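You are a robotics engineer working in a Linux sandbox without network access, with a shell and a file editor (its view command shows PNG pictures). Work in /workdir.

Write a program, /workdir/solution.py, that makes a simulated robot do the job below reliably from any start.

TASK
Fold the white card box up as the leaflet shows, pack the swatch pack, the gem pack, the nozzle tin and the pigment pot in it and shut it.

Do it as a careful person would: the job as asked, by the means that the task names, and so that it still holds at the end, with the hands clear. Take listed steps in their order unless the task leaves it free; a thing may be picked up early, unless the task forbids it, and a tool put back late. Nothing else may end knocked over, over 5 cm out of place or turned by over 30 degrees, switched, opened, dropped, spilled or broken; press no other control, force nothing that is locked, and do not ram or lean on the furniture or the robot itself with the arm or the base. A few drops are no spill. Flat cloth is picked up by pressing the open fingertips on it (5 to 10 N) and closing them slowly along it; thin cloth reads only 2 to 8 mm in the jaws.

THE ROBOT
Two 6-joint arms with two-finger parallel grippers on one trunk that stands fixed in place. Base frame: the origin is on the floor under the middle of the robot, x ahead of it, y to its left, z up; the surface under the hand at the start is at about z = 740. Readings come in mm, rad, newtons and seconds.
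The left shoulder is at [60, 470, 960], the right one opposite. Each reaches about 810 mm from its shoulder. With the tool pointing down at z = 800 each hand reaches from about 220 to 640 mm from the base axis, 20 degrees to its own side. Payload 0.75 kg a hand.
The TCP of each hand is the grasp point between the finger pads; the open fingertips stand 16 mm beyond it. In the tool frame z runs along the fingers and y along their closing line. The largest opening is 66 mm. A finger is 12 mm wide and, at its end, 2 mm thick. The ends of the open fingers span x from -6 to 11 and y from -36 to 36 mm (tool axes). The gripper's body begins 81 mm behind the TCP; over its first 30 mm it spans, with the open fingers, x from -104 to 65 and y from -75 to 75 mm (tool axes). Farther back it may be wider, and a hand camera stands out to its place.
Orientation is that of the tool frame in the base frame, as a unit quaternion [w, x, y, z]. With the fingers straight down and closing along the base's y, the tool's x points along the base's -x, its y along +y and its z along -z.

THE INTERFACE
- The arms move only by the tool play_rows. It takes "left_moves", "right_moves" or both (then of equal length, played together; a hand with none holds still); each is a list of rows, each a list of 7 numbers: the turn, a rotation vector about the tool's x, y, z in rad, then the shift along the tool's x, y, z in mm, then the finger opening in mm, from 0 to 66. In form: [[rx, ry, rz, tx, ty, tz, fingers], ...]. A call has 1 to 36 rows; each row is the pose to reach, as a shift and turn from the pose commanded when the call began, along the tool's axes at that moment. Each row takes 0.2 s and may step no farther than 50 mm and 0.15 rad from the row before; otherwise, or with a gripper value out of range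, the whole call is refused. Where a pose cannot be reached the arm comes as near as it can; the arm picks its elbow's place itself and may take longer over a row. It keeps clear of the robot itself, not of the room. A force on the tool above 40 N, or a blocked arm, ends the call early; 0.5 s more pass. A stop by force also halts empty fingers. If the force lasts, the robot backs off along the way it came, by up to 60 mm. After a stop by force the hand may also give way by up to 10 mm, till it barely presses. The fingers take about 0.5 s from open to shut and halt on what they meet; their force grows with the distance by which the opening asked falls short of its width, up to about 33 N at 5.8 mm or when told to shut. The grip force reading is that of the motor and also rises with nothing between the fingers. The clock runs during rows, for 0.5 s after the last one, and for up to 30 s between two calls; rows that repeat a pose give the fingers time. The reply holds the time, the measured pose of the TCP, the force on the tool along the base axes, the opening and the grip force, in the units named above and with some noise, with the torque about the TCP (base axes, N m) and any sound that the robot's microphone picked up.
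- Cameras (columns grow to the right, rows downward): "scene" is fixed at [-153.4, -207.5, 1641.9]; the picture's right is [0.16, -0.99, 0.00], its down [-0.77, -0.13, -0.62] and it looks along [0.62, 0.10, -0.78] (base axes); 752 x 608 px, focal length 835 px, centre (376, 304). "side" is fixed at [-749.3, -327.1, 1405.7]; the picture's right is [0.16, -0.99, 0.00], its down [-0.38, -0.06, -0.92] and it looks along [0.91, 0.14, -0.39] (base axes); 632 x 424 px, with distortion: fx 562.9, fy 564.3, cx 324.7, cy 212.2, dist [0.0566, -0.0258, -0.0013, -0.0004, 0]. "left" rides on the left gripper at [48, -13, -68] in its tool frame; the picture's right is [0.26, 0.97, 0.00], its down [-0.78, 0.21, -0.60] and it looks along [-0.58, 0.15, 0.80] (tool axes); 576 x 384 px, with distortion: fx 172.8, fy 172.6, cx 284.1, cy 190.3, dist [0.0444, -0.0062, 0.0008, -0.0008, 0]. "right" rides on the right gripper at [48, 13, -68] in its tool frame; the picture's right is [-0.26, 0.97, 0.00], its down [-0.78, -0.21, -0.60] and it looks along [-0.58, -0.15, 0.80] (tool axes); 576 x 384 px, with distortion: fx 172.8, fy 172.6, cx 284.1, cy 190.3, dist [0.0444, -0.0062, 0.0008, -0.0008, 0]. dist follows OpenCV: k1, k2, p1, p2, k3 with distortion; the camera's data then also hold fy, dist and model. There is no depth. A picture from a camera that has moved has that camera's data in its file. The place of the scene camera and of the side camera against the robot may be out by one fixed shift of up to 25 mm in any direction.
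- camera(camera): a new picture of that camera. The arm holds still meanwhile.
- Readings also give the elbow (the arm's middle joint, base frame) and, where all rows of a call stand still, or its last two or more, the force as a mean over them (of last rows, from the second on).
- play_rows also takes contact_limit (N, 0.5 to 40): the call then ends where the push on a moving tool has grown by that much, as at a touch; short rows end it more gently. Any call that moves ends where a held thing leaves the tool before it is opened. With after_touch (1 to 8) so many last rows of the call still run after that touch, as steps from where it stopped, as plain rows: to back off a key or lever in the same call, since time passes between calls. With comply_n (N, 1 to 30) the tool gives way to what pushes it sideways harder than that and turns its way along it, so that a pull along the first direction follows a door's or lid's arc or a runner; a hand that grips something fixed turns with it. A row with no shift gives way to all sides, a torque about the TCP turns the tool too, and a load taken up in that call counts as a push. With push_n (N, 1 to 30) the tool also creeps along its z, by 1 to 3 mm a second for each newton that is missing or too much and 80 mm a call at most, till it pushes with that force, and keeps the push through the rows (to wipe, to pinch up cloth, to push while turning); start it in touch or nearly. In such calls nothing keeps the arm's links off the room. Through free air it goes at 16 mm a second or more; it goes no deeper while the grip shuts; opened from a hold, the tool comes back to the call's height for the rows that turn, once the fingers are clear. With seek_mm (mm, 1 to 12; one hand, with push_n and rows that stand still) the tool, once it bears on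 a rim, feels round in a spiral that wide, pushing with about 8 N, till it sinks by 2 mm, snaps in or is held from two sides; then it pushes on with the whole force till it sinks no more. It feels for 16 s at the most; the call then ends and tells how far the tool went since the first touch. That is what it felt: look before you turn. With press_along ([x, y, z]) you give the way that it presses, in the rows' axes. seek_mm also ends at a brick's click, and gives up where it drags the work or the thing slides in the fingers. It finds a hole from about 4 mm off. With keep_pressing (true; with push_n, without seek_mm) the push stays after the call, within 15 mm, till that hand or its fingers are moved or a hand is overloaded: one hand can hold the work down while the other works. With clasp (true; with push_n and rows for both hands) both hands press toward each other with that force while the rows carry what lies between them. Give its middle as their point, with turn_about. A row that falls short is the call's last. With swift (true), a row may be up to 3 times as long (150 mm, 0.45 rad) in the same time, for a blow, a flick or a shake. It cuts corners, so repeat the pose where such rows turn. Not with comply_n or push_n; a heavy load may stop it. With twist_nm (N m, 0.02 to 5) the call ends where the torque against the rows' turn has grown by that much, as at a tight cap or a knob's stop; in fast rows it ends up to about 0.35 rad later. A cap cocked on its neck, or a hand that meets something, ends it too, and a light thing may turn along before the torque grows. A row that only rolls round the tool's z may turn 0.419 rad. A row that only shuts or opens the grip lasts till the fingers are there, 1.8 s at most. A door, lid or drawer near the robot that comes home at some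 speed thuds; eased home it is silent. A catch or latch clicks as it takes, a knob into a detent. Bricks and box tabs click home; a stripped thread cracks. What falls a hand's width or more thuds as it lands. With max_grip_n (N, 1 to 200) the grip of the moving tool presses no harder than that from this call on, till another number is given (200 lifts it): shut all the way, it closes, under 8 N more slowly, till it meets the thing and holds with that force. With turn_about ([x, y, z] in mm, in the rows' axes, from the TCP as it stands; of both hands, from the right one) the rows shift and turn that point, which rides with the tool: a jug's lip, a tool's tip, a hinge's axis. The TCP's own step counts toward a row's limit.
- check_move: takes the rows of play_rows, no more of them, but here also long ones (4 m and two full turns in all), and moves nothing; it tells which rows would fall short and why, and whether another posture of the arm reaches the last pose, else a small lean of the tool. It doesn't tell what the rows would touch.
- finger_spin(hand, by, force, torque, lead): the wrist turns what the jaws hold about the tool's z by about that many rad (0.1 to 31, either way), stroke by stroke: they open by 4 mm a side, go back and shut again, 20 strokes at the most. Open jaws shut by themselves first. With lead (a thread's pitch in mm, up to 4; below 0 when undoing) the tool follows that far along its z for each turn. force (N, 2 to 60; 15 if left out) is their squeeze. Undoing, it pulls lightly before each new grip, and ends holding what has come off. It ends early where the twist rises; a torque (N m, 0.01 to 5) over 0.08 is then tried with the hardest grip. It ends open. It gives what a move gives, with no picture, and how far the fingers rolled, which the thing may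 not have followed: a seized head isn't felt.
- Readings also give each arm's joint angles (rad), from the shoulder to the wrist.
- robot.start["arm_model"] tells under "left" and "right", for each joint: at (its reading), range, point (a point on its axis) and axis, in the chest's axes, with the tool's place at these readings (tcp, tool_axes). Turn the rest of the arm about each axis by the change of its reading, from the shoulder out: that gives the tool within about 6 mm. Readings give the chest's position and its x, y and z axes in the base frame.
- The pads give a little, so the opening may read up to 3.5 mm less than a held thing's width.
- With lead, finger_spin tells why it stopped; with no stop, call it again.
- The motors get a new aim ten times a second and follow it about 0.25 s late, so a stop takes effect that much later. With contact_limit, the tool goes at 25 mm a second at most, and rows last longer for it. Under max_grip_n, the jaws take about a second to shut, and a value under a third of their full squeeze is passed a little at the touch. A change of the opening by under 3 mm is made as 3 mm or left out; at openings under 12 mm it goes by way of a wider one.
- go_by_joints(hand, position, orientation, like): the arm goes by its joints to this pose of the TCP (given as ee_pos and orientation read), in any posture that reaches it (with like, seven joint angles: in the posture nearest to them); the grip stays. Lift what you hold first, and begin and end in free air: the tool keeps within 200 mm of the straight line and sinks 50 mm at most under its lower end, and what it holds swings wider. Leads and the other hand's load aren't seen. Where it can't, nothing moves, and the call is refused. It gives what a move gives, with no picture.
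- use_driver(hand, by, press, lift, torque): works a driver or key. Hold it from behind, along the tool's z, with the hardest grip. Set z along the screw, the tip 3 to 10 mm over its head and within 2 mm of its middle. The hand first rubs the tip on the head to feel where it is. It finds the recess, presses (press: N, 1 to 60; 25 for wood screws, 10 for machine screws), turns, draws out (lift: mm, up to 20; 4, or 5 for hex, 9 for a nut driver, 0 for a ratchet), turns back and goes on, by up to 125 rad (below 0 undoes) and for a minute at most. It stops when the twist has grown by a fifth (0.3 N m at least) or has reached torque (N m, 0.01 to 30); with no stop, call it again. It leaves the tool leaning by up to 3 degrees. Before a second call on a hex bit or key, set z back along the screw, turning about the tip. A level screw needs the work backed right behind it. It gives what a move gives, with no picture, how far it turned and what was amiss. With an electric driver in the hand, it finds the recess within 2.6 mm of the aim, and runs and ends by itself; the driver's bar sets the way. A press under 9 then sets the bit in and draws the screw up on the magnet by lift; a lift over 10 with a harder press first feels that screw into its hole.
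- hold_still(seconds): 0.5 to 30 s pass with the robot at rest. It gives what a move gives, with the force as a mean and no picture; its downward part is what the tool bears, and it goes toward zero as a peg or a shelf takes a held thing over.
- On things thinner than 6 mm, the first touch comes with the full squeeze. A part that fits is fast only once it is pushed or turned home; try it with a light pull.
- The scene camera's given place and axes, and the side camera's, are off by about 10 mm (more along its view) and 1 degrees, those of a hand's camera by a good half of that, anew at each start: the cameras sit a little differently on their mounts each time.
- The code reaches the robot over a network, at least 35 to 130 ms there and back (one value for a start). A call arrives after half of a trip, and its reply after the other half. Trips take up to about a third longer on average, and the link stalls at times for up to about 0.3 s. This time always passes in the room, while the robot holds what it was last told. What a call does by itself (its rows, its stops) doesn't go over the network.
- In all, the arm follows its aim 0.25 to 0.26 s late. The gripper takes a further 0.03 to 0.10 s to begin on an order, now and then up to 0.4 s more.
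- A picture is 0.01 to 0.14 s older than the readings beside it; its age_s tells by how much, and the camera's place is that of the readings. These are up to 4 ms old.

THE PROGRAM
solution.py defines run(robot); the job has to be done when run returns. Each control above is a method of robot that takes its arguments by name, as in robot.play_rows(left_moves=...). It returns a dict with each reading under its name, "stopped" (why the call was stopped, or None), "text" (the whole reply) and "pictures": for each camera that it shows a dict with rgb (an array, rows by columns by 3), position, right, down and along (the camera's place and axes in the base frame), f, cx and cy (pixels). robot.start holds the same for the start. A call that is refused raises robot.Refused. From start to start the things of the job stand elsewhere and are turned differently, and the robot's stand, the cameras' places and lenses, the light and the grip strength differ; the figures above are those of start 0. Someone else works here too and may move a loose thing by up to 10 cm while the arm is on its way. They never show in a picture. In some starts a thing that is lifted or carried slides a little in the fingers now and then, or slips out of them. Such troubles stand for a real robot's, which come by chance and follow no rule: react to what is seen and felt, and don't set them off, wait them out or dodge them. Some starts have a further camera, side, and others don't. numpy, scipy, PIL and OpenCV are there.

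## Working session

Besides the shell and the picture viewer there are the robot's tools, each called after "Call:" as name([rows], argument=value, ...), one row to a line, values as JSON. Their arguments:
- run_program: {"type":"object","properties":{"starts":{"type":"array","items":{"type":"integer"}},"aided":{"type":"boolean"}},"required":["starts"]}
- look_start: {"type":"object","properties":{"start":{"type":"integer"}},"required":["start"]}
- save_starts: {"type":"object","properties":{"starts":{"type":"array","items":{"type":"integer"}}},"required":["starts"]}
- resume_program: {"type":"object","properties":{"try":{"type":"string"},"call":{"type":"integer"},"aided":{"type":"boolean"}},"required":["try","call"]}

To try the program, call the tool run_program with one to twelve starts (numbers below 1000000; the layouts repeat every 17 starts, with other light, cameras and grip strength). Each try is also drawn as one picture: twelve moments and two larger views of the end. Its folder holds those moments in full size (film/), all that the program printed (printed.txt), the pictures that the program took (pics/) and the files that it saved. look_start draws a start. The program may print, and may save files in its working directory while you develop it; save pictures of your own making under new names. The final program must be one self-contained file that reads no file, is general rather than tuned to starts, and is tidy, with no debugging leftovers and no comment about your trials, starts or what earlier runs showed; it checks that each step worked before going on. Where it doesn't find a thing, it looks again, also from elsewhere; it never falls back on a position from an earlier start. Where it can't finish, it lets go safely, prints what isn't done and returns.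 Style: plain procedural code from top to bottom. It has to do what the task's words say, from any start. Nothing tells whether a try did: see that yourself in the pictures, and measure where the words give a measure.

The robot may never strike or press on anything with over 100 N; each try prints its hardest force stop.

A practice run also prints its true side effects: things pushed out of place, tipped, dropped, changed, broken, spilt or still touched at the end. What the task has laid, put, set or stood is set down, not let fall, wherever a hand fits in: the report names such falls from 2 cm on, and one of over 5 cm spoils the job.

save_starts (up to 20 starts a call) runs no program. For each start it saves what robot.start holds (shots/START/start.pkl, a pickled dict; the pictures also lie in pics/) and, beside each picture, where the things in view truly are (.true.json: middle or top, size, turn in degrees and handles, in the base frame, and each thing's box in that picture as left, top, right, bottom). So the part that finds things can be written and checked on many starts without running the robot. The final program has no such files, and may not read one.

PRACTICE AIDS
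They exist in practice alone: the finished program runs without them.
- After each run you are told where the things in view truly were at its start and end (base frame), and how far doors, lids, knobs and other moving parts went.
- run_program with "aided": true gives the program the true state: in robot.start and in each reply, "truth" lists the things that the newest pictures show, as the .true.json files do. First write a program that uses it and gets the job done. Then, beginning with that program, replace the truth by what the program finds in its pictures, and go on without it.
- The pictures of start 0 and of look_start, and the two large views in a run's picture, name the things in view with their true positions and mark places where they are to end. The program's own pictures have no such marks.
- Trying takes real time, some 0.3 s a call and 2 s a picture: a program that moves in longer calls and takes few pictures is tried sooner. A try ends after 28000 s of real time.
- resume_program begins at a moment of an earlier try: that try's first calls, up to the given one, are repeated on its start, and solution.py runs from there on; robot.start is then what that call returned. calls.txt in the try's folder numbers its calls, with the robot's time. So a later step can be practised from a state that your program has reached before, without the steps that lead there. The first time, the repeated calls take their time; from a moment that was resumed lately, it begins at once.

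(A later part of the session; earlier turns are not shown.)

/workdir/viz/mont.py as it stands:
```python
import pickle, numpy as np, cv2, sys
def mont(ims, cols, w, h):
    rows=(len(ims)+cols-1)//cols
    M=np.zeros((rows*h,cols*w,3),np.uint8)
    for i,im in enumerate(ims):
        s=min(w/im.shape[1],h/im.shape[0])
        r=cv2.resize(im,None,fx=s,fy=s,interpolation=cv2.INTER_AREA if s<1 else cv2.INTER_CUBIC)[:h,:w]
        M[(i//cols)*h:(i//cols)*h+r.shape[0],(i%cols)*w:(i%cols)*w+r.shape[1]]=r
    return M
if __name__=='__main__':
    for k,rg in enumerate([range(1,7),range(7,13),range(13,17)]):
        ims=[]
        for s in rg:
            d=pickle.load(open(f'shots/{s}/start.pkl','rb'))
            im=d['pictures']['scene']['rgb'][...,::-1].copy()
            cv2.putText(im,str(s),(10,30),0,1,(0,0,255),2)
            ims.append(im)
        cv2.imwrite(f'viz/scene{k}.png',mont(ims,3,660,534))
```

```bash
cd /workdir; python3 -c "
import json,pickle
for s in list(range(17,35))+[51,68]:
    th={}
    for c in ['scene','left','right','side']:
        try:
            for t in json.load(open(f'shots/{s}/pics/000_{c}.true.json'))['things']: th[t['name']]=t
        except Exception as e: pass
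    d=pickle.load(open(f'shots/{s}/start.pkl','rb'))
    b=th['white card box']
    print(s,s%17,b['centre'],b['size'],b['yaw'],[(c,round(float(p['rgb'].mean()))) for c,p in d['pictures'].items()], th['swatch pack']['centre'], d['pictures']['scene']['position'])
"
cat > solution.py <<'E'
import numpy as np, time, pickle
def run(robot):
    s=robot.start
    print([k for k in s])
    t=time.time()
    def show(r,tag):
        print(tag, round(time.time()-t,1)); print(r['text']); print([k for k in r], list(r['pictures']))
    r=robot.play_rows(right_moves=[[0,0,0,0,0,10*i,66] for i in range(1,6)]); show(r,'down')
    r=robot.camera(camera='right'); show(r,'cam'); print(r.get('truth'))
    r=robot.check_move(right_moves=[[0,0,0,-500,0,0,66]]); show(r,'check')
    r=robot.play_rows(right_moves=[[0,0,0,0,0,10*i,0] for i in range(1,14)]); show(r,'down')
    r=robot.camera(camera='right')
    r=robot.play_rows(right_moves=[[0,0,0,0,0,5*i,0] for i in range(1,20)],contact_limit=5); show(r,'touch')
    r=robot.camera(camera='right')
    r=robot.hold_still(seconds=1); show(r,'hold')
    r=robot.play_rows(right_moves=[[0,0,0,0,0,-10*i,0] for i in range(1,3)]); show(r,'up')
E
```

```text
17 0 [376.0, -154.0, 741.0] [173.0, 153.0, 3.0] 130.0 [('scene', 129), ('right', 114), ('left', 131), ('side', 118)] [675.0, -155.0, 750.0] [-630.6   -6.7 1659.8]
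18 1 [295.0, -124.0, 741.0] [173.0, 153.0, 3.0] 122.0 [('scene', 124), ('right', 141), ('left', 117), ('side', 141)] [549.0, 33.0, 750.0] [ 516.3  465.2 1639.9]
19 2 [333.0, -16.0, 741.0] [173.0, 153.0, 3.0] -174.0 [('scene', 100), ('right', 114), ('left', 99), ('side', 106)] [479.0, 303.0, 750.0] [-134.5  379.3 1572.9]
20 3 [378.0, -55.0, 741.0] [173.0, 153.0, 3.0] 147.0 [('scene', 122), ('right', 110), ('left', 105), ('side', 136)] [516.0, 157.0, 750.0] [  60.2 -663.9 1328.8]
21 4 [304.0, -179.0, 741.0] [173.0, 153.0, 3.0] 167.0 [('scene', 107), ('right', 120), ('left', 103), ('side', 107)] [544.0, -46.0, 750.0] [-392.7 -238.6 1367. ]
22 5 [487.0, -49.0, 741.0] [173.0, 153.0, 3.0] -165.0 [('scene', 118), ('right', 113), ('left', 110), ('side', 111)] [616.0, 344.0, 750.0] [ 290.7 -755.9 1335.6]
23 6 [344.0, -154.0, 741.0] [173.0, 153.0, 3.0] -157.0 [('scene', 0), ('right', 0), ('left', 1), ('side', 0)] [240.0, 208.0, 750.0] [ -435.3 -1030.   1980.4]
24 7 [454.0, -114.0, 741.0] [173.0, 153.0, 3.0] -157.0 [('scene', 118), ('right', 100), ('left', 119), ('side', 106)] [506.0, 229.0, 750.0] [ 119.7 -689.7 1525.3]
25 8 [451.0, -26.0, 741.0] [173.0, 153.0, 3.0] -178.0 [('scene', 126), ('right', 124), ('left', 116), ('side', 125)] [340.0, 253.0, 750.0] [ 360.3 -655.2 1384.4]
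26 9 [320.0, -31.0, 741.0] [173.0, 153.0, 3.0] -149.0 [('scene', 125), ('right', 132), ('left', 123), ('side', 147)] [471.0, 224.0, 750.0] [ 101.9 -712.6 1364.6]
27 10 [293.0, -180.0, 741.0] [173.0, 153.0, 3.0] 111.0 [('scene', 113), ('right', 127), ('left', 116), ('side', 112)] [448.0, 64.0, 750.0] [ 830.9  -66.6 1566.8]
28 11 [367.0, -51.0, 741.0] [173.0, 153.0, 3.0] -150.0 [('scene', 122), ('right', 117), ('left', 112), ('side', 108)] [354.0, 200.0, 750.0] [  -26.7 -1018.5  1577.8]
29 12 [286.0, -304.0, 741.0] [173.0, 153.0, 3.0] 118.0 [('scene', 123), ('right', 117), ('left', 107), ('side', 115)] [359.0, -69.0, 750.0] [-106.3  -18.1 1470.8]
30 13 [418.0, -43.0, 741.0] [173.0, 153.0, 3.0] -179.0 [('scene', 107), ('right', 95), ('left', 119), ('side', 117)] [376.0, 310.0, 750.0] [ 505.2  497.6 1583.8]
31 14 [342.0, -120.0, 741.0] [173.0, 153.0, 3.0] 169.0 [('scene', 101), ('right', 117), ('left', 118), ('side', 109)] [649.0, 262.0, 750.0] [-292.7 -154.6 1511.3]
32 15 [344.0, -46.0, 741.0] [173.0, 153.0, 3.0] 159.0 [('scene', 151), ('right', 127), ('left', 149), ('side', 137)] [460.0, 326.0, 750.0] [ 263.9 -670.8 1400.8]
33 16 [436.0, -70.0, 741.0] [173.0, 153.0, 3.0] 174.0 [('scene', 117), ('right', 103), ('left', 110), ('side', 124)] [414.0, 391.0, 750.0] [ 450.5 -743.6 1320.1]
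34 0 [376.0, -154.0, 741.0] [173.0, 153.0, 3.0] 130.0 [('scene', 90), ('right', 98), ('left', 108), ('side', 106)] [675.0, -155.0, 750.0] [-192.6 -357.3 1565.5]
51 0 [376.0, -154.0, 741.0] [173.0, 153.0, 3.0] 130.0 [('scene', 113), ('right', 94), ('left', 108), ('side', 109)] [675.0, -155.0, 750.0] [-1052.6   -31.8  1745.3]
68 0 [376.0, -154.0, 741.0] [173.0, 153.0, 3.0] 130.0 [('scene', 122), ('right', 133), ('left', 124), ('side', 132)] [675.0, -155.0, 750.0] [ 162.9 -618.5 1622.6]
```

Call:
run_program(starts=[8], aided=true)

```text
start 8: the program ran to its end; ended at 11 s after 9 calls; force stops 0; side effects: none; picture: runs/004_start8/film.png
truly, at the start (base frame, mm): white card box middle [451.0, -26.0, 741.0], turned -178.0 degrees; swatch pack middle [340.0, 253.0, 750.0], turned -175.0 degrees; white card box inside top [451.0, -28.0, 743.0], turned -178.0 degrees; gem pack middle [545.0, 210.0, 750.0], turned -103.0 degrees; nozzle tin middle [527.0, 305.0, 750.0], turned 120.0 degrees; pigment pot middle [620.0, 288.0, 751.0], turned -149.0 degrees; white card box right side middle [338.0, -31.0, 741.0], turned to -0.0 degrees (shut 90.0, open 0.0); white card box right back ear middle [343.0, -133.0, 741.0], turned to 0.0 degrees (shut 90.0, open 0.0); white card box right front ear middle [334.0, 72.0, 741.0], turned to -0.0 degrees (shut 90.0, open 0.0); white card box back wall middle [456.0, -129.0, 741.0], turned to -0.0 degrees (shut 90.0, open 0.0); white card box front wall middle [447.0, 77.0, 741.0], turned to -0.0 degrees (shut 90.0, open 0.0); white card box wall top middle [446.0, 107.0, 741.0], turned to -0.0 degrees (shut 90.0, open 0.0); white card box inner wall middle [445.0, 137.0, 741.0], turned to -0.0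 degrees (shut 90.0, open 0.0); white card box right lid wing middle [358.0, -234.0, 741.0], turned to 0.0 degrees (shut 90.0, open 0.0); white card box left side middle [564.0, -21.0, 741.0], turned to -0.0 degrees (shut 90.0, open 0.0); white card box lid middle [460.0, -227.0, 741.0], turned to 0.0 degrees (shut 90.0, open 0.0)
truly, at the end (base frame, mm): white card box middle [451.0, -26.0, 742.0], turned -178.0 degrees; swatch pack middle [340.0, 253.0, 750.0], turned -175.0 degrees; white card box inside top [452.0, -27.0, 743.0], turned -178.0 degrees; gem pack middle [545.0, 210.0, 750.0], turned -103.0 degrees; nozzle tin middle [527.0, 305.0, 750.0], turned 120.0 degrees; pigment pot middle [620.0, 288.0, 751.0], turned -149.0 degrees; white card box right side middle [338.0, -30.0, 742.0], turned to -0.0 degrees (shut 90.0, open 0.0); white card box right back ear middle [343.0, -133.0, 742.0], turned to 0.0 degrees (shut 90.0, open 0.0); white card box right front ear middle [334.0, 72.0, 742.0], turned to 0.0 degrees (shut 90.0, open 0.0); white card box back wall middle [456.0, -129.0, 742.0], turned to -0.0 degrees (shut 90.0, open 0.0); white card box front wall middle [447.0, 78.0, 742.0], turned to 0.0 degrees (shut 90.0, open 0.0); white card box wall top middle [446.0, 107.0, 742.0], turned to -0.0 degrees (shut 90.0, open 0.0); white card box inner wall middle [445.0, 137.0, 742.0], turned to -0.0 degrees (shut 90.0, open 0.0); white card box right lid wing middle [358.0, -234.0, 742.0], turned to 0.0 degrees (shut 90.0, open 0.0); white card box left side middle [565.0, -21.0, 742.0], turned to 0.0 degrees (shut 90.0, open 0.0); white card box lid middle [460.0, -227.0, 741.0], turned to 0.0 degrees (shut 90.0, open 0.0)
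truly, parts that move: white card box right side turns from 90 (shut) to 0 (open) degrees: -0 at the start, -0 to -0 on the way, -0 at the end; white card box right back ear turns from 90 (shut) to 0 (open) degrees: 0 at the start, 0 to 0 on the way, 0 at the end; white card box right front ear turns from 90 (shut) to 0 (open) degrees: -0 at the start, -0 to -0 on the way, 0 at the end; white card box back wall turns from 90 (shut) to 0 (open) degrees: -0 at the start, -0 to -0 on the way, -0 at the end; white card box front wall turns from 90 (shut) to 0 (open) degrees: -0 at the start, -0 to -0 on the way, 0 at the end; white card box wall top turns from 90 (shut) to 0 (open) degrees: -0 at the start, -0 to -0 on the way, -0 at the end; white card box inner wall turns from 90 (shut) to 0 (open) degrees: -0 at the start, -0 to -0 on the way, -0 at the end; white card box right lid wing turns from 90 (shut) to 0 (open) degrees: 0 at the start, 0 to 0 on the way, 0 at the end
uth', 'pictures'] []
hold 7.8
clock: 10.1
left_ee_pos: [406.7, 344.3, 987.4]
left_orientation: [-0.004, 0.0, 1.0, 0.001]
left_wrist_force: [0.1, 0.0, 0.7]
left_mean force: [-0.1, -0.11, -0.06]
left_wrist_torque: [0.03, 0.01, -0.02]
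left_grip_width: 66.0
left_finger_force: 0.1
left_joint angles: [0.347, 0.063, 0.0, 1.738, 0.002, 1.349, 0.346]
left_elbow: [134.0, 443.1, 1256.0]
right_ee_pos: [354.6, -22.2, 756.5]
right_orientation: [0.001, -0.001, 1.0, 0.003]
right_wrist_force: [0.5, 0.0, 1.3]
right_mean force: [-0.2, 0.18, 1.55]
right_wrist_torque: [0.02, -0.06, 0.03]
right_grip_width: 0.0
right_finger_force: 17.7
right_joint angles: [0.988, 0.899, 0.0, 1.173, 0.003, 1.065, 0.984]
right_elbow: [208.9, -243.1, 1100.0]
chest position: [-0.0, 0.1, 960.1]
chest axes: [[1.0, 0.0, 0.0], [0.0, 1.0, 0.0], [0.0, 0.0, 1.0]]
['stopped', 'text', 'clock', 'left_ee_pos', 'left_orientation', 'left_wrist_force', 'left_mean force', 'left_wrist_torque', 'left_grip_width', 'left_finger_force', 'left_joint angles', 'left_elbow', 'right_ee_pos', 'right_orientation', 'right_wrist_force', 'right_mean force', 'right_wrist_torque', 'right_grip_width', 'right_finger_force', 'right_joint angles', 'right_elbow', 'chest position', 'chest axes', 'truth', 'pictures'] []
up 8.6
clock: 11.1
left_ee_pos: [406.7, 344.3, 987.4]
left_orientation: [-0.004, 0.0, 1.0, 0.001]
left_wrist_force: [-0.1, 1.1, -0.2]
left_wrist_torque: [0.03, 0.0, -0.03]
left_grip_width: 66.0
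left_finger_force: 0.2
left_joint angles: [0.347, 0.063, 0.0, 1.738, 0.002, 1.349, 0.346]
left_elbow: [134.0, 443.1, 1256.0]
right_ee_pos: [351.2, -27.0, 759.3]
right_orientation: [-0.007, -0.001, 1.0, -0.009]
right_wrist_force: [1.1, 2.4, -3.3]
right_wrist_torque: [0.12, -0.07, 0.03]
right_grip_width: 0.0
right_finger_force: 17.5
right_joint angles: [0.988, 0.894, 0.0, 1.173, 0.003, 1.098, 0.984]
right_elbow: [209.0, -243.9, 1102.0]
right joints allow a turn about the tool's z of: [1.92, -4.014]
chest position: [-0.0, 0.1, 960.1]
chest axes: [[1.0, 0.0, 0.0], [0.0, 1.0, 0.0], [0.0, 0.0, 1.0]]
['stopped', 'text', 'clock', 'left_ee_pos', 'left_orientation', 'left_wrist_force', 'left_wrist_torque', 'left_grip_width', 'left_finger_force', 'left_joint angles', 'left_elbow', 'right_ee_pos', 'right_orientation', 'right_wrist_force', 'right_wrist_torque', 'right_grip_width', 'right_finger_force', 'right_joint angles', 'right_elbow', "right joints allow a turn about the tool's z of", 'chest position', 'chest axes', 'truth', 'pictures'] []
```

```bash
cd /workdir; ls runs/004_start8 runs/004_start8/*/; cat runs/004_start8/calls.txt; grep -v "^left_\|^chest\|^\['stopped" runs/004_start8/printed.txt | cut -c1-900 | head -90
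```

```text
runs/004_start8:
calls.txt
film
film.png
pics
printed.txt
solution.py

runs/004_start8/film/:
00_0s.png
01_0s.png
02_0s.png
03_8s.png
04_8s.png
05_8s.png
06_8s.png
07_8s.png
08_8s.png
09_11s.png
10_11s.png
11_11s.png

runs/004_start8/pics/:
000_left.json
000_left.png
000_right.json
000_right.png
000_scene.json
000_scene.png
000_side.json
000_side.png
002_right.json
002_right.png
005_right.json
005_right.png
008_right.json
008_right.png
1 1.6 s play_rows
2 1.6 s camera
3 1.7 s check_move
4 4.9 s play_rows
5 4.9 s camera
6 8.5 s play_rows
7 8.5 s camera
8 10.1 s hold_still
9 11.1 s play_rows
down 0.9
clock: 1.6
right_ee_pos: [353.3, -22.8, 932.3]
right_orientation: [-0.008, -0.001, 1.0, -0.013]
right_wrist_force: [4.2, 6.1, 1.0]
right_wrist_torque: [-0.12, 0.01, -0.02]
right_grip_width: 66.0
right_finger_force: 0.0
right_joint angles: [0.99, 0.714, 0.0, 0.911, 0.0, 1.548, 0.988]
right_elbow: [192.1, -268.0, 1148.0]
right joints allow a turn about the tool's z of: [1.92, -4.014]
cam 1.3
taken
[{'name': 'white card box', 'centre': [451.0, -26.0, 741.0], 'size': [173.0, 153.0, 3.0], 'yaw': -178.0, 'tilt': 0, 'foot_top_z': [740.0, 743.0]}, {'name': 'swatch pack', 'centre': [340.0, 253.0, 750.0], 'size': [72.0, 38.0, 20.0], 'yaw': -175.0, 'tilt': 0, 'foot_top_z': [740.0, 760.0]}, {'name': 'white card box inside', 'top': [451.0, -28.0, 743.0], 'size': [146.0, 116.0], 'yaw': -178.0}, {'name': 'gem pack', 'centre': [545.0, 210.0, 750.0], 'size': [60.0, 40.0, 20.0], 'yaw': -103.0, 'tilt': 0, 'foot_top_z': [740.0, 760.0]}, {'name': 'nozzle tin', 'centre': [527.0, 305.0, 750.0], 'size': [47.0, 47.0, 20.0], 'yaw': 120.0, 'tilt': 0, 'foot_top_z': [740.0, 760.0]}, {'name': 'pigment pot', 'centre': [620.0, 288.0, 751.0], 'size': [37.0, 37.0, 22.0], 'yaw': -149.0, 'tilt': 0,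 'foot_top_z': [740.0, 762.0]}, {'name': 'white card box right side', 'centre': [338.0, -31.0, 741.0], 'moves': 'turns
check 1.4
right hand would fall short: row 1 (row 1: the arm is stretched; short by 431.0 mm and 0.0 rad; no clear posture reaches the last pose from here)
down 3.0
clock: 4.9
right_ee_pos: [354.9, -21.3, 820.4]
right_orientation: [0.001, -0.001, 1.0, 0.002]
right_wrist_force: [1.0, 1.2, 1.5]
right_wrist_torque: [-0.11, 0.01, 0.01]
right_grip_width: 0.0
right_finger_force: 17.3
right_joint angles: [0.99, 0.796, 0.0, 1.141, 0.002, 1.201, 0.986]
right_elbow: [201.1, -256.2, 1126.9]
right joints allow a turn about the tool's z of: [1.92, -4.014]
touch 5.8
clock: 8.5
right_ee_pos: [354.6, -22.1, 756.4]
right_orientation: [0.001, -0.001, 1.0, 0.003]
right_wrist_force: [0.2, -1.2, 2.3]
right_wrist_torque: [0.08, -0.05, -0.02]
right_grip_width: 0.0
right_finger_force: 17.1
right_joint angles: [0.988, 0.899, 0.0, 1.173, 0.002, 1.063, 0.986]
right_elbow: [208.9, -243.1, 1100.0]
right joints allow a turn about the tool's z of: [1.92, -4.014]
stopped in row 15 (right hand): the force on the tool changed by as much as was asked; the commanded pose now lies on the row's line, as far along as the tool got
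hold 7.8
clock: 10.1
right_ee_pos: [354.6, -22.2, 756.5]
right_orientation: [0.001, -0.001, 1.0, 0.003]
right_wrist_force: [0.5, 0.0, 1.3]
right_mean force: [-0.2, 0.18, 1.55]
right_wrist_torque: [0.02, -0.06, 0.03]
right_grip_width: 0.0
right_finger_force: 17.7
right_joint angles: [0.988, 0.899, 0.0, 1.173, 0.003, 1.065, 0.984]
right_elbow: [208.9, -243.1, 1100.0]
up 8.6
clock: 11.1
right_ee_pos: [351.2, -27.0, 759.3]
right_orientation: [-0.007, -0.001, 1.0, -0.009]
right_wrist_force: [1.1, 2.4, -3.3]
right_wrist_torque: [0.12, -0.07, 0.03]
right_grip_width: 0.0
right_finger_force: 17.5
right_joint angles: [0.988, 0.894, 0.0, 1.173, 0.003, 1.098, 0.984]
right_elbow: [209.0, -243.9, 1102.0]
right joints allow a turn about the tool's z of: [1.92, -4.014]
```

View /workdir/runs/004_start8/film.png

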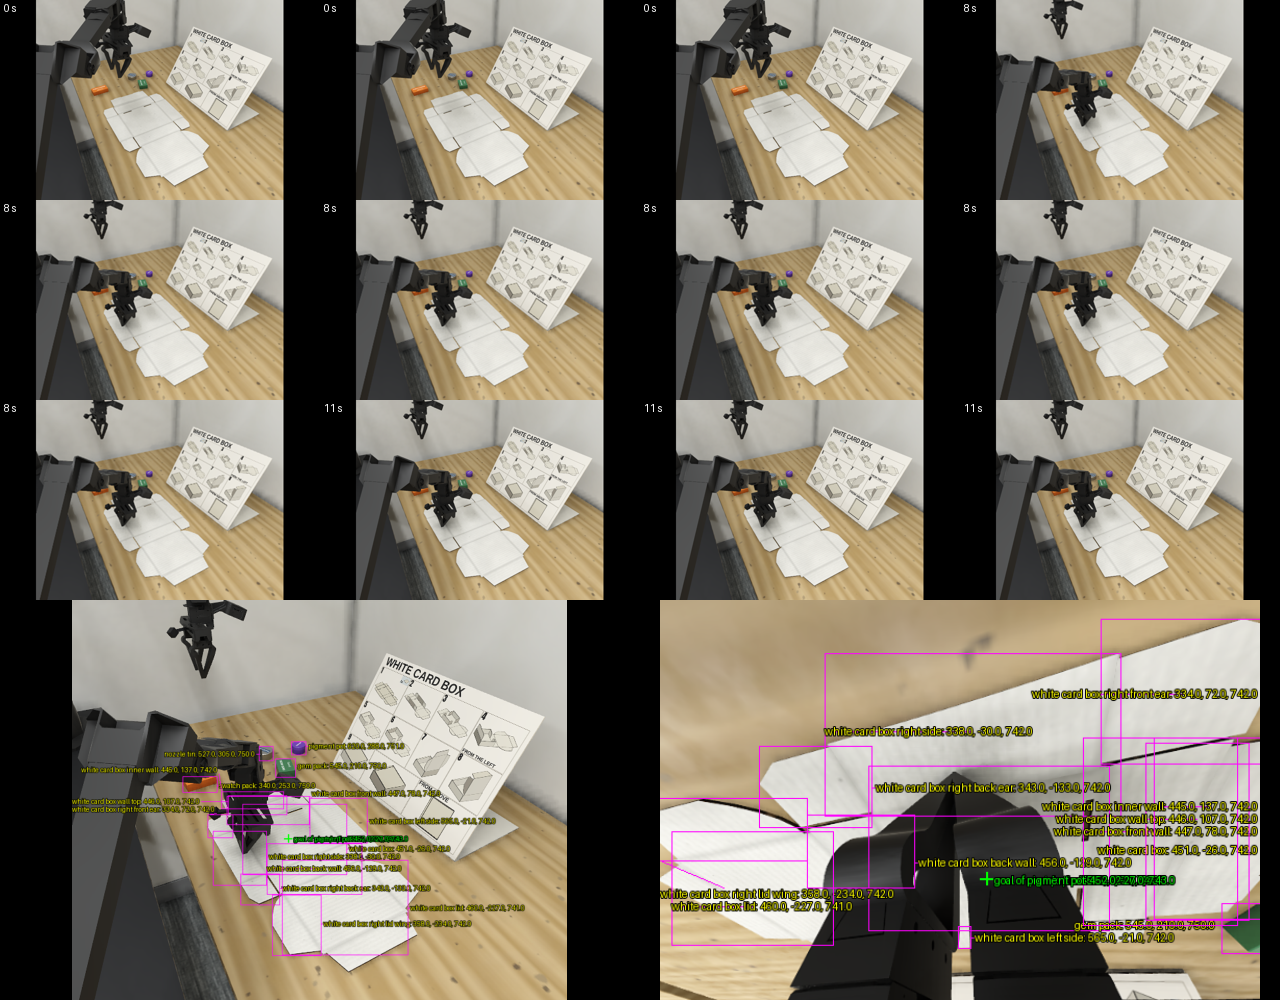

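```bash
cd /workdir; mkdir -p src
cat > src/kin.py <<'E'
import numpy as np
from scipy.spatial.transform import Rotation as Rot

SIDE = {'left': -1.0, 'right': 1.0}
Q_LO = np.array([-3.054, -1.815, 0.035, -3.054, -1.832, -3.054])
Q_HI = np.array([3.054, 1.221, 3.106, 3.054, 2.199, 3.054])
UPPER, BEND, FORE, HAND = 305.94, 0.1974, 300.0, 199.7

def rx(a):
    c, s = np.cos(a), np.sin(a)
    return np.array([[1, 0, 0], [0, c, -s], [0, s, c]])
def ry(a):
    c, s = np.cos(a), np.sin(a)
    return np.array([[c, 0, s], [0, 1, 0], [-s, 0, c]])
def rz(a):
    c, s = np.cos(a), np.sin(a)
    return np.array([[c, -s, 0], [s, c, 0], [0, 0, 1]])
def pose(R, p):
    T = np.eye(4); T[:3, :3] = R; T[:3, 3] = p
    return T
def inv(T):
    return pose(T[:3, :3].T, -T[:3, :3].T @ T[:3, 3])
def shoulder(h):
    return np.array([60.0, -470.0 * SIDE[h], 960.0])
def fk(h, q):
    s = SIDE[h]
    A = rz(s * q[0])
    F = A @ ry(q[1] + q[2])
    R = F @ rz(s * q[3]) @ ry(q[4]) @ rz(s * q[5])
    p = shoulder(h) + UPPER * (A @ ry(q[1] + BEND))[:, 2] + FORE * F[:, 2] + HAND * R[:, 2]
    return pose(R, p)
def ik(h, T, near=None):
    s = SIDE[h]
    w = T[:3, 3] - HAND * T[:3, 2] - shoulder(h)
    r, d = np.hypot(w[0], w[1]), np.linalg.norm(w)
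    c = (d * d - UPPER ** 2 - FORE ** 2) / (2 * UPPER * FORE)
    if abs(c) > 1:
        return None
    e = np.arccos(c)
    a = np.arctan2(r, w[2]) - np.arctan2(FORE * np.sin(e), UPPER + FORE * c)
    q = np.array([s * np.arctan2(w[1], w[0]), a - BEND, e + BEND, 0, 0, 0])
    M = (rz(s * q[0]) @ ry(q[1] + q[2])).T @ T[:3, :3]
    best = None
    for k in (1, -1):
        t = q.copy()
        t[3:] = s * np.arctan2(k * M[1, 2], k * M[0, 2]), k * np.arccos(np.clip(M[2, 2], -1, 1)), s * np.arctan2(k * M[2, 1], -k * M[2, 0])
        if near is None:
            return t
        if best is None or np.abs(t - near).sum() < np.abs(best - near).sum():
            best = t
    return best
def read_pose(r, h):
    w, x, y, z = r[h + '_orientation']
    return pose(Rot.from_quat([x, y, z, w]).as_matrix(), r[h + '_ee_pos'])
def read_q(r, h):
    return np.delete(np.array(r[h + '_joint angles']), 2)
def jac(h, q):
    T = fk(h, q); J = np.zeros((6, 6))
    for i in range(6):
        d = np.zeros(6); d[i] = 1e-5
        U = fk(h, q + d)
        J[:3, i] = (U[:3, 3] - T[:3, 3]) / 1e-5
        J[3:, i] = Rot.from_matrix(U[:3, :3] @ T[:3, :3].T).as_rotvec() / 1e-5
    return J
E
cat > src/exp1.py <<'E'
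import pickle, time
def run(robot):
    log=[]
    s=robot.start
    cmd={h:read_pose(s,h) for h in SIDE}
    def rec(r,tag):
        log.append(dict(tag=tag,cmd={h:cmd[h].copy() for h in SIDE},r={k:v for k,v in r.items() if k not in('pictures','truth')}))
    def goq(qs,n,hold=2,tag=''):
        mv={}
        for h,q in qs.items():
            q0=ik(h,cmd[h],q); rows=[]
            for i in list(range(1,n+1))+[n]*hold:
                D=inv(cmd[h])@fk(h,q0+(q-q0)*i/n)
                rows.append([*Rot.from_matrix(D[:3,:3]).as_rotvec(),*D[:3,3],66])
            mv[h+'_moves']=rows; cmd[h]=fk(h,q)
        r=robot.play_rows(**mv); rec(r,tag)
        if r['stopped']: print(r['stopped'])
    rec(s,'start')
    for t in range(3):
        print(t,[robot.camera(camera=c)['pictures'][c]['rgb'].mean() for c in ('scene','right')])
        rec(robot.hold_still(seconds=2),'hold')
    rng=np.random.default_rng(0)
    for base in ([0.4,0.1,1.5,0,1.4,0.5],[0.5,0.6,0.9,0.5,1.2,1.0]):
        q=np.array(base); goq({h:q for h in SIDE},14,tag='base')
        for k in range(14):
            d=rng.choice([-1,1],6)*rng.uniform(0.03,0.07,6)
            goq({h:q+d*(-1)**k for h in SIDE},4,tag='rnd')
        goq({h:q for h in SIDE},4,tag='base')
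        for k in [1]*8+[-1]*8:
            q=q+k*0.006
            goq({h:q for h in SIDE},1,tag='step')
        rec(robot.hold_still(seconds=5),'hold')
    print([robot.camera(camera=c)['pictures'][c]['rgb'].mean() for c in ('scene','right')])
    T=fk('right',np.array([0.6,0.3,1.3,0,1.5,0.6])); x,y,z,w=Rot.from_matrix(T[:3,:3]).as_quat()
    r=robot.go_by_joints(hand='right',position=list(T[:3,3]),orientation=[w,x,y,z]); cmd['right']=T; rec(r,'gbj'); print(r['text'])
    for k in range(4):
        q=np.array([0.6,0.3,1.3,0,1.5,0.6]); goq({'right':q+0.05*(-1)**k},4,tag='after')
    pickle.dump(log,open('log.pkl','wb'))
E
cat src/kin.py src/exp1.py > solution.py
```

```text
(no output)
```

Call:
run_program(starts=[0,2], aided=true)

```text
start 0: the program ran to its end; ended at 125 s after 82 calls; force stops 0; side effects: none; picture: runs/005_start0/film.png
truly, at the start (base frame, mm): white card box middle [376.0, -154.0, 741.0], turned 130.0 degrees; swatch pack middle [675.0, -155.0, 750.0], turned 0.0 degrees; white card box inside top [374.0, -155.0, 743.0], turned 130.0 degrees; gem pack middle [556.0, 192.0, 750.0], turned 32.0 degrees; nozzle tin middle [426.0, 114.0, 750.0], turned -16.0 degrees; pigment pot middle [614.0, 122.0, 751.0], turned 143.0 degrees; white card box right front ear middle [382.0, -2.0, 741.0], turned to -0.0 degrees (shut 90.0, open 0.0); white card box right side middle [303.0, -67.0, 741.0], turned to -0.0 degrees (shut 90.0, open 0.0); white card box right back ear middle [225.0, -133.0, 741.0], turned to 0.0 degrees (shut 90.0, open 0.0); white card box back wall middle [296.0, -220.0, 741.0], turned to -0.0 degrees (shut 90.0, open 0.0); white card box front wall middle [455.0, -88.0, 741.0], turned to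 -0.0 degrees (shut 90.0, open 0.0); white card box inner wall middle [501.0, -50.0, 741.0], turned to -0.0 degrees (shut 90.0, open 0.0); white card box wall top middle [478.0, -69.0, 741.0], turned to -0.0 degrees (shut 90.0, open 0.0); white card box left side middle [448.0, -241.0, 741.0], turned to -0.0 degrees (shut 90.0, open 0.0); white card box left back ear middle [369.0, -307.0, 741.0], turned to 0.0 degrees (shut 90.0, open 0.0); white card box left front ear middle [527.0, -176.0, 741.0], turned to -0.0 degrees (shut 90.0, open 0.0)
truly, at the end (base frame, mm): white card box middle [376.0, -154.0, 741.0], turned 130.0 degrees; swatch pack middle [675.0, -155.0, 750.0], turned 0.0 degrees; white card box inside top [374.0, -155.0, 743.0], turned 130.0 degrees; gem pack middle [556.0, 192.0, 750.0], turned 32.0 degrees; nozzle tin middle [426.0, 114.0, 750.0], turned -16.0 degrees; pigment pot middle [614.0, 122.0, 751.0], turned 143.0 degrees; white card box left side middle [448.0, -241.0, 741.0], turned to -0.0 degrees (shut 90.0, open 0.0); white card box left front ear middle [527.0, -176.0, 741.0], turned to -0.0 degrees (shut 90.0, open 0.0); box leaflet middle [524.0, -459.0, 873.0], turned -154.0 degrees; white card box inner wall middle [501.0, -50.0, 741.0], turned to -0.0 degrees (shut 90.0, open 0.0); white card box left back ear middle [369.0, -307.0, 741.0], turned to 0.0 degrees (shut 90.0, open 0.0); white card box front wall middle [455.0, -88.0, 741.0], turned to -0.0 degrees (shut 90.0, open 0.0); white card box wall top middle [478.0, -69.0, 741.0], turned to -0.0 degrees (shut 90.0, open 0.0); white card box right front ear middle [382.0, -2.0, 741.0], turned to -0.0 degrees (shut 90.0, open 0.0); white card box back wall middle [296.0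, -220.0, 741.0], turned to -0.0 degrees (shut 90.0, open 0.0); white card box left lid wing middle [284.0, -364.0, 741.0], turned to 0.0 degrees (shut 90.0, open 0.0)
truly, parts that move: white card box right front ear turns from 90 (shut) to 0 (open) degrees: -0 at the start, -0 to -0 on the way, -0 at the end; white card box right side turns from 90 (shut) to 0 (open) degrees: -0 at the start, -0 to -0 on the way, -0 at the end; white card box right back ear turns from 90 (shut) to 0 (open) degrees: 0 at the start, 0 to 0 on the way, 0 at the end; white card box back wall turns from 90 (shut) to 0 (open) degrees: -0 at the start, -0 to -0 on the way, -0 at the end; white card box front wall turns from 90 (shut) to 0 (open) degrees: -0 at the start, -0 to -0 on the way, -0 at the end; white card box inner wall turns from 90 (shut) to 0 (open) degrees: -0 at the start, -0 to -0 on the way, -0 at the end; white card box wall top turns from 90 (shut) to 0 (open) degrees: -0 at the start, -0 to -0 on the way, -0 at the end; white card box left side turns from 90 (shut) to 0 (open) degrees: -0 at the start, -0 to -0 on the way, -0 at the end
0 [np.float64(0.7558754141004106), np.float64(0.23512098524305555)]
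1 [np.float64(0.7507618572695035), np.float64(0.23312566309799382)]
2 [np.float64(0.7475051908361329), np.float64(0.23454680266203703)]
[np.float64(0.750567929964539), np.float64(0.23309702932098766)]
clock: 118.0
left_ee_pos: [546.5, 102.9, 1018.0]
left_orientation: [-0.024, -0.276, 0.909, -0.312]
left_wrist_force: [1.2, -0.3, -1.7]
left_wrist_torque: [-0.03, -0.01, -0.01]
left_grip_width: 66.0
left_finger_force: 0.1
left_joint angles: [0.499, 0.63, 0.0, 0.902, 0.503, 1.203, 1.002]
left_elbow: [257.9, 362.0, 1167.0]
right_ee_pos: [438.3, -211.6, 1002.4]
right_orientation: [0.003, 0.004, 1.0, 0.006]
right_wrist_force: [5.4, 3.5, 0.9]
right_wrist_torque: [0.11, -0.11, -0.05]
right_grip_width: 66.0
right_finger_force: 0.1
right_joint angles: [0.597, 0.342, 0.0, 1.297, 0.007, 1.492, 0.604]
right_elbow: [189.9, -382.0, 1222.8]
chest position: [-0.1, -0.1, 959.9]
chest axes: [[1.0, 0.0, 0.0], [0.0, 1.0, 0.0], [0.0, 0.0, 1.0]]

start 2: the program ran to its end; ended at 131 s after 82 calls; force stops 0; side effects: none; picture: runs/005_start2/film.png
truly, at the start (base frame, mm): white card box middle [333.0, -16.0, 741.0], turned -174.0 degrees; swatch pack middle [479.0, 303.0, 750.0], turned 127.0 degrees; white card box inside top [334.0, -17.0, 743.0], turned -174.0 degrees; gem pack middle [392.0, 244.0, 750.0], turned 106.0 degrees; nozzle tin middle [434.0, 425.0, 750.0], turned 4.0 degrees; pigment pot middle [266.0, 395.0, 751.0], turned -124.0 degrees; white card box right side middle [221.0, -26.0, 741.0], turned to -0.0 degrees (shut 90.0, open 0.0); white card box front wall middle [324.0, 87.0, 741.0], turned to -0.0 degrees (shut 90.0, open 0.0); white card box right front ear middle [211.0, 76.0, 741.0], turned to -0.0 degrees (shut 90.0, open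 0.0); white card box wall top middle [321.0, 117.0, 741.0], turned to -0.0 degrees (shut 90.0, open 0.0); white card box inner wall middle [318.0, 146.0, 741.0], turned to -0.0 degrees (shut 90.0, open 0.0); white card box back wall middle [343.0, -118.0, 741.0], turned to -0.0 degrees (shut 90.0, open 0.0); white card box right back ear middle [231.0, -128.0, 741.0], turned to 0.0 degrees (shut 90.0, open 0.0); white card box left side middle [446.0, -5.0, 741.0], turned to -0.0 degrees (shut 90.0, open 0.0); white card box left front ear middle [436.0, 97.0, 741.0], turned to -0.0 degrees (shut 90.0, open 0.0); white card box left back ear middle [456.0, -107.0, 741.0], turned to 0.0 degrees (shut 90.0, open 0.0)
truly, at the end (base frame, mm): white card box middle [333.0, -16.0, 741.0], turned -174.0 degrees; swatch pack middle [479.0, 303.0, 750.0], turned 127.0 degrees; white card box inside top [334.0, -17.0, 743.0], turned -174.0 degrees; gem pack middle [392.0, 244.0, 750.0], turned 106.0 degrees; nozzle tin middle [434.0, 425.0, 750.0], turned 4.0 degrees; pigment pot middle [266.0, 395.0, 751.0], turned -124.0 degrees; box leaflet middle [679.0, 12.0, 873.0], turned -71.0 degrees; white card box left lid wing middle [455.0, -209.0, 741.0], turned to 0.0 degrees (shut 90.0, open 0.0); white card box left front ear middle [436.0, 97.0, 741.0], turned to -0.0 degrees (shut 90.0, open 0.0); white card box left side middle [446.0, -5.0, 741.0], turned to -0.0 degrees (shut 90.0, open 0.0); white card box lid middle [353.0, -216.0, 741.0], turned to 0.0 degrees (shut 90.0, open 0.0); white card box left back ear middle [456.0, -107.0, 741.0], turned to 0.0 degrees (shut 90.0, open 0.0); white card box lid flap middle [362.0, -309.0, 741.0], turned to 0.0 degrees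 (shut 90.0, open 0.0); white card box back wall middle [343.0, -118.0, 741.0], turned to -0.0 degrees (shut 90.0, open 0.0); white card box front wall middle [324.0, 87.0, 741.0], turned to -0.0 degrees (shut 90.0, open 0.0); white card box wall top middle [321.0, 117.0, 741.0], turned to -0.0 degrees (shut 90.0, open 0.0)
truly, parts that move: white card box right side turns from 90 (shut) to 0 (open) degrees: -0 at the start, -0 to -0 on the way, -0 at the end; white card box front wall turns from 90 (shut) to 0 (open) degrees: -0 at the start, -0 to -0 on the way, -0 at the end; white card box right front ear turns from 90 (shut) to 0 (open) degrees: -0 at the start, -0 to -0 on the way, -0 at the end; white card box wall top turns from 90 (shut) to 0 (open) degrees: -0 at the start, -0 to -0 on the way, -0 at the end; white card box inner wall turns from 90 (shut) to 0 (open) degrees: -0 at the start, -0 to -0 on the way, -0 at the end; white card box back wall turns from 90 (shut) to 0 (open) degrees: -0 at the start, -0 to -0 on the way, -0 at the end; white card box right back ear turns from 90 (shut) to 0 (open) degrees: 0 at the start, 0 to 0 on the way, 0 at the end; white card box left side turns from 90 (shut) to 0 (open) degrees: -0 at the start, -0 to -0 on the way, -0 at the end
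0 [np.float64(94.73603723404256), np.float64(104.2832920404128)]
1 [np.float64(94.74668136431504), np.float64(101.76503876109182)]
2 [np.float64(94.74968577944196), np.float64(96.25373143325618)]
[np.float64(89.0569650522583), np.float64(116.37192412953318)]
clock: 123.2
left_ee_pos: [546.1, 102.2, 1015.1]
left_orientation: [-0.024, -0.275, 0.911, -0.307]
left_wrist_force: [3.4, -1.9, 0.2]
left_wrist_torque: [0.01, 0.06, -0.04]
left_grip_width: 66.0
left_finger_force: 0.1
left_joint angles: [0.503, 0.637, 0.0, 0.897, 0.492, 1.208, 1.007]
left_elbow: [257.8, 360.9, 1166.0]
right_ee_pos: [438.5, -211.4, 1002.6]
right_orientation: [0.002, 0.004, 1.0, 0.006]
right_wrist_force: [5.6, 4.2, 0.8]
right_wrist_torque: [0.11, -0.1, -0.02]
right_grip_width: 66.0
right_finger_force: 0.1
right_joint angles: [0.597, 0.344, 0.0, 1.293, 0.009, 1.494, 0.604]
right_elbow: [190.0, -382.1, 1221.8]
chest position: [0.0, 0.1, 959.9]
chest axes: [[1.0, 0.0, 0.0], [0.0, 1.0, 0.0], [0.0, 0.0, 1.0]]
```

```bash
cd /workdir; cat > viz/an1.py <<'E'
import sys,pickle; sys.path.insert(0,'src')
from kin import *
np.set_printoptions(precision=1,suppress=True,linewidth=200)
for run in ['005_start0','005_start2']:
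  L=pickle.load(open(f'runs/{run}/log.pkl','rb'))
  for h in SIDE:
    E=[];prev=None;F=[]
    for i,e in enumerate(L):
        q=read_q(e['r'],h); qc=ik(h,e['cmd'][h],q)
        F.append(fk(h,q)[:3,3]-read_pose(e['r'],h)[:3,3])
        if e['tag']=='rnd': E.append((np.sign(qc-prev),(q-qc)*1000,np.abs(qc-prev)))
        if run[-1]=='0' and h=='right' and (e['tag'] in('step','hold','gbj','after','start')) and (i<37 or i>66): print(e['tag'],(q-qc)*1000, np.array(e['r'][h+'_wrist_force']), jac(h,q).T@np.r_[np.array(e['r'][h+'_wrist_force'])/1000,e['r'][h+'_wrist_torque']]*10)
        prev=qc
    S,D,A=map(np.array,zip(*E))
    print(run,h,'fk err',np.mean(F,0),np.std(F,0))
    for part in (slice(0,14),slice(14,28)):
        s,d,a=S[part],D[part],A[part]
        up=np.array([np.median(d[(s[:,j]>0)&(a[:,j]>.04),j]) for j in range(6)]); dn=np.array([np.median(d[(s[:,j]<0)&(a[:,j]>.04),j]) for j in range(6)])
        print('  band',(dn-up)/2,'mid',(dn+up)/2, 'sd',np.array([np.std(d[(s[:,j]>0)&(a[:,j]>.04),j]) for j in range(6)]))
E
python3 viz/an1.py
```

```text
005_start0 left fk err [ 0.3 -0.2 -0.1] [0.3 0.3 0.4]
  band [ 3.6 16.8  8.8  2.8  5.4 -0.2] mid [-4.4  2.4  2.4  8.  -0.9 -3.4] sd [1.4 0.6 1.4 2.1 0.7 1.3]
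  band [ 1.5 21.1  7.3  1.7  6.2  5.9] mid [-2.3  9.4  4.5  5.9  0.1 -4.9] sd [0.4 2.7 8.4 3.3 2.8 0. ]
start [ 1.8  2.2 -1.  -0.2  0.4 -0.2] [-0.7  0.   0.5] [ 2.5 -2.5 -0.6  0.9  1.   0. ]
hold [ 1.8  2.2  0.  -0.2 -0.6 -0.2] [0.3 1.1 1.1] [ 2.  -2.9 -4.   0.9 -0.9 -0. ]
hold [ 1.8  0.2  0.  -0.2 -0.6 -0.2] [ 0.1  0.8 -0.1] [ 1.9  1.9 -0.   0.7 -0.5 -0.1]
hold [ 1.8  0.2  0.  -0.2 -2.6 -0.2] [-0.9  1.4 -0.1] [ 7.   1.8  0.1  2.9 -0.3  0.1]
step [-6. 13.  4.  6. -5. -7.] [ 1.1  0.3 -0.8] [-0.6  3.3 -0.8 -0.3 -3.  -0.1]
step [-11.   7.  -2.  12.   0. -13.] [ 1.  -0.6 -0.8] [-3.9  2.8  0.  -2.2 -2.3 -0.1]
step [ -8.   1.   0.  10.  -4. -10.] [2.8 1.2 0.7] [ 0.2 -0.4 -8.6 -0.4 -5.9 -0.4]
step [ -9.  -5.  -0.   7.  -9. -11.] [2.4 1.1 1.8] [ -0.1  -5.9 -11.9  -0.4  -5.9   0. ]
step [ -6. -11.  -1.   8.  -2.  -8.] [-0.2 -0.8  0.6] [-2.4 -3.4 -1.4 -0.8  0.3 -0.2]
step [ -5. -14.   2.   8.  -7.  -5.] [-0.1 -0.5  1.3] [-2.  -6.4 -4.3 -0.5 -0.5  0.4]
step [-4. -9. -4.  9. -2. -6.] [0.6 0.3 1.7] [-0.2 -6.9 -7.2 -0.2 -1.9  0.2]
step [ -5. -10.  -3.   4.  -1.  -7.] [-0.8 -1.3  1.3] [-3.1 -6.5 -1.5 -1.9  1.9 -0.1]
step [-4. -4.  3. 12.  3. -6.] [-2.2 -1.2 -0.6] [-0.5  0.9  7.6 -1.2  4.9  0.2]
step [-1.  2.  7. 11.  2. -5.] [-1.7 -0.1 -1.3] [ 3.   5.4  8.7  1.3  4.3 -0.2]
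step [-2.  8.  6. 15. -1. -6.] [ 1.5  0.4 -0.6] [-1.   4.3 -0.7 -0.3 -2.  -0.1]
step [-0. 14. 10.  9.  2. -2.] [-1.4 -0.3 -2. ] [ 1.7  8.  10.   0.7  3.6 -0.4]
step [-1. 18. 13. 10.  1. -1.] [ 1.7  0.1 -1.6] [-3.   8.3  2.  -1.1 -2.3  0.5]
step [-2. 17. 13.  9. -2. -2.] [ 0.1  0.  -1.7] [-0.5  7.6  5.6 -0.2  0.6  0.3]
step [-3. 21.  9. 11.  4. -3.] [ 0.8  0.  -2.4] [-1.4 11.6  7.1 -0.4  0.1  0.1]
step [-2. 19. 13. 12.  1. -3.] [ 0.3  0.3 -1.7] [ 0.8  8.7  6.   0.9  1.  -0. ]
hold [-2. 15. 10. 10. -0. -3.] [ 0.2  1.4 -1.3] [ 5.   6.7  3.4  2.7 -0.4  0. ]
step [-2. 33.  5. 11.  5. -2.] [-1.4 -0.4 -3.1] [ 2.8 17.3 13.2 -1.8  4.   0.3]
step [ 1. 32.  9.  6.  4.  2.] [ 1.3  0.3 -1. ] [-2.9  8.   3.1 -1.2 -0.5  0.4]
hold [-1. 30.  6.  6.  4.  0.] [ 3.   1.3 -0.6] [-4.4  6.4 -1.7 -0.9 -4.8  0.3]
gbj [-3. 42. -3.  7. -8.  4.] [5.4 3.5 0.9] [ -1.2  -2.9 -18.4   0.1 -14.4   0.5]
after [-2. 11. -6. -5.  3. -2.] [-0.5 -0.7  1.3] [-0.7 -6.5 -2.2 -0.9  1.3 -0.3]
after [ 2. 41.  8.  5.  6.  0.] [-0.3 -0.8 -2. ] [-2.3  8.9  7.8 -0.6  1.9 -0.2]
after [-1.  6. -1. -5. -5.  1.] [ 0.4 -0.1  1. ] [-1.4 -4.9 -4.  -1.2 -0.9  0. ]
after [ 2. 36. 17.  5.  2.  2.] [ 0.3 -0.1 -1.4] [-1.4  7.5  5.   0.1  0.8  0.3]
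005_start0 right fk err [ 0.2  0.2 -0.1] [0.3 0.3 0.4]
  band [ 2.6 13.8  6.3  0.8  1.7  4. ] mid [-7.4  2.4  4.9 13.  -2.6 -7.7] sd [1.4 1.1 0.4 3.1 1.3 1.9]
  band [ 1.1 21.5  3.5  1.7  2.7  1.9] mid [-2.3 14.  -0.6  5.9  5.9 -0.9] sd [1.  2.  7.3 2.5 3.6 1. ]
005_start2 left fk err [ 0.2 -0.2 -0.1] [0.3 0.3 0.5]
  band [ 2.6 17.8  8.1  2.7  5.9  3.3] mid [ 1.6 12.4  0.6 -6.   5.6 -1.9] sd [0.6 1.4 1.7 1.4 1.7 4.6]
  band [ 2.7 20.6  3.   2.9  3.8  3.4] mid [ 1.3 18.9 -1.7 -9.5  6.4  0.6] sd [2.2 3.  6.7 2.7 3.9 1. ]
005_start2 right fk err [ 0.3  0.3 -0.1] [0.3 0.3 0.4]
  band [ 1.1 17.6  5.6  1.2  5.2  5. ] mid [-11.4   3.1   6.2  17.5  -0.  -13.7] sd [1.9 1.  5.  1.6 3.3 1. ]
  band [ 2.6 20.7  6.3 -0.   4.9 -0.9] mid [-7.9  7.9 10.5 18.1  2.5 -8.1] sd [0.6 2.5 4.8 3.7 4.7 1.5]
```

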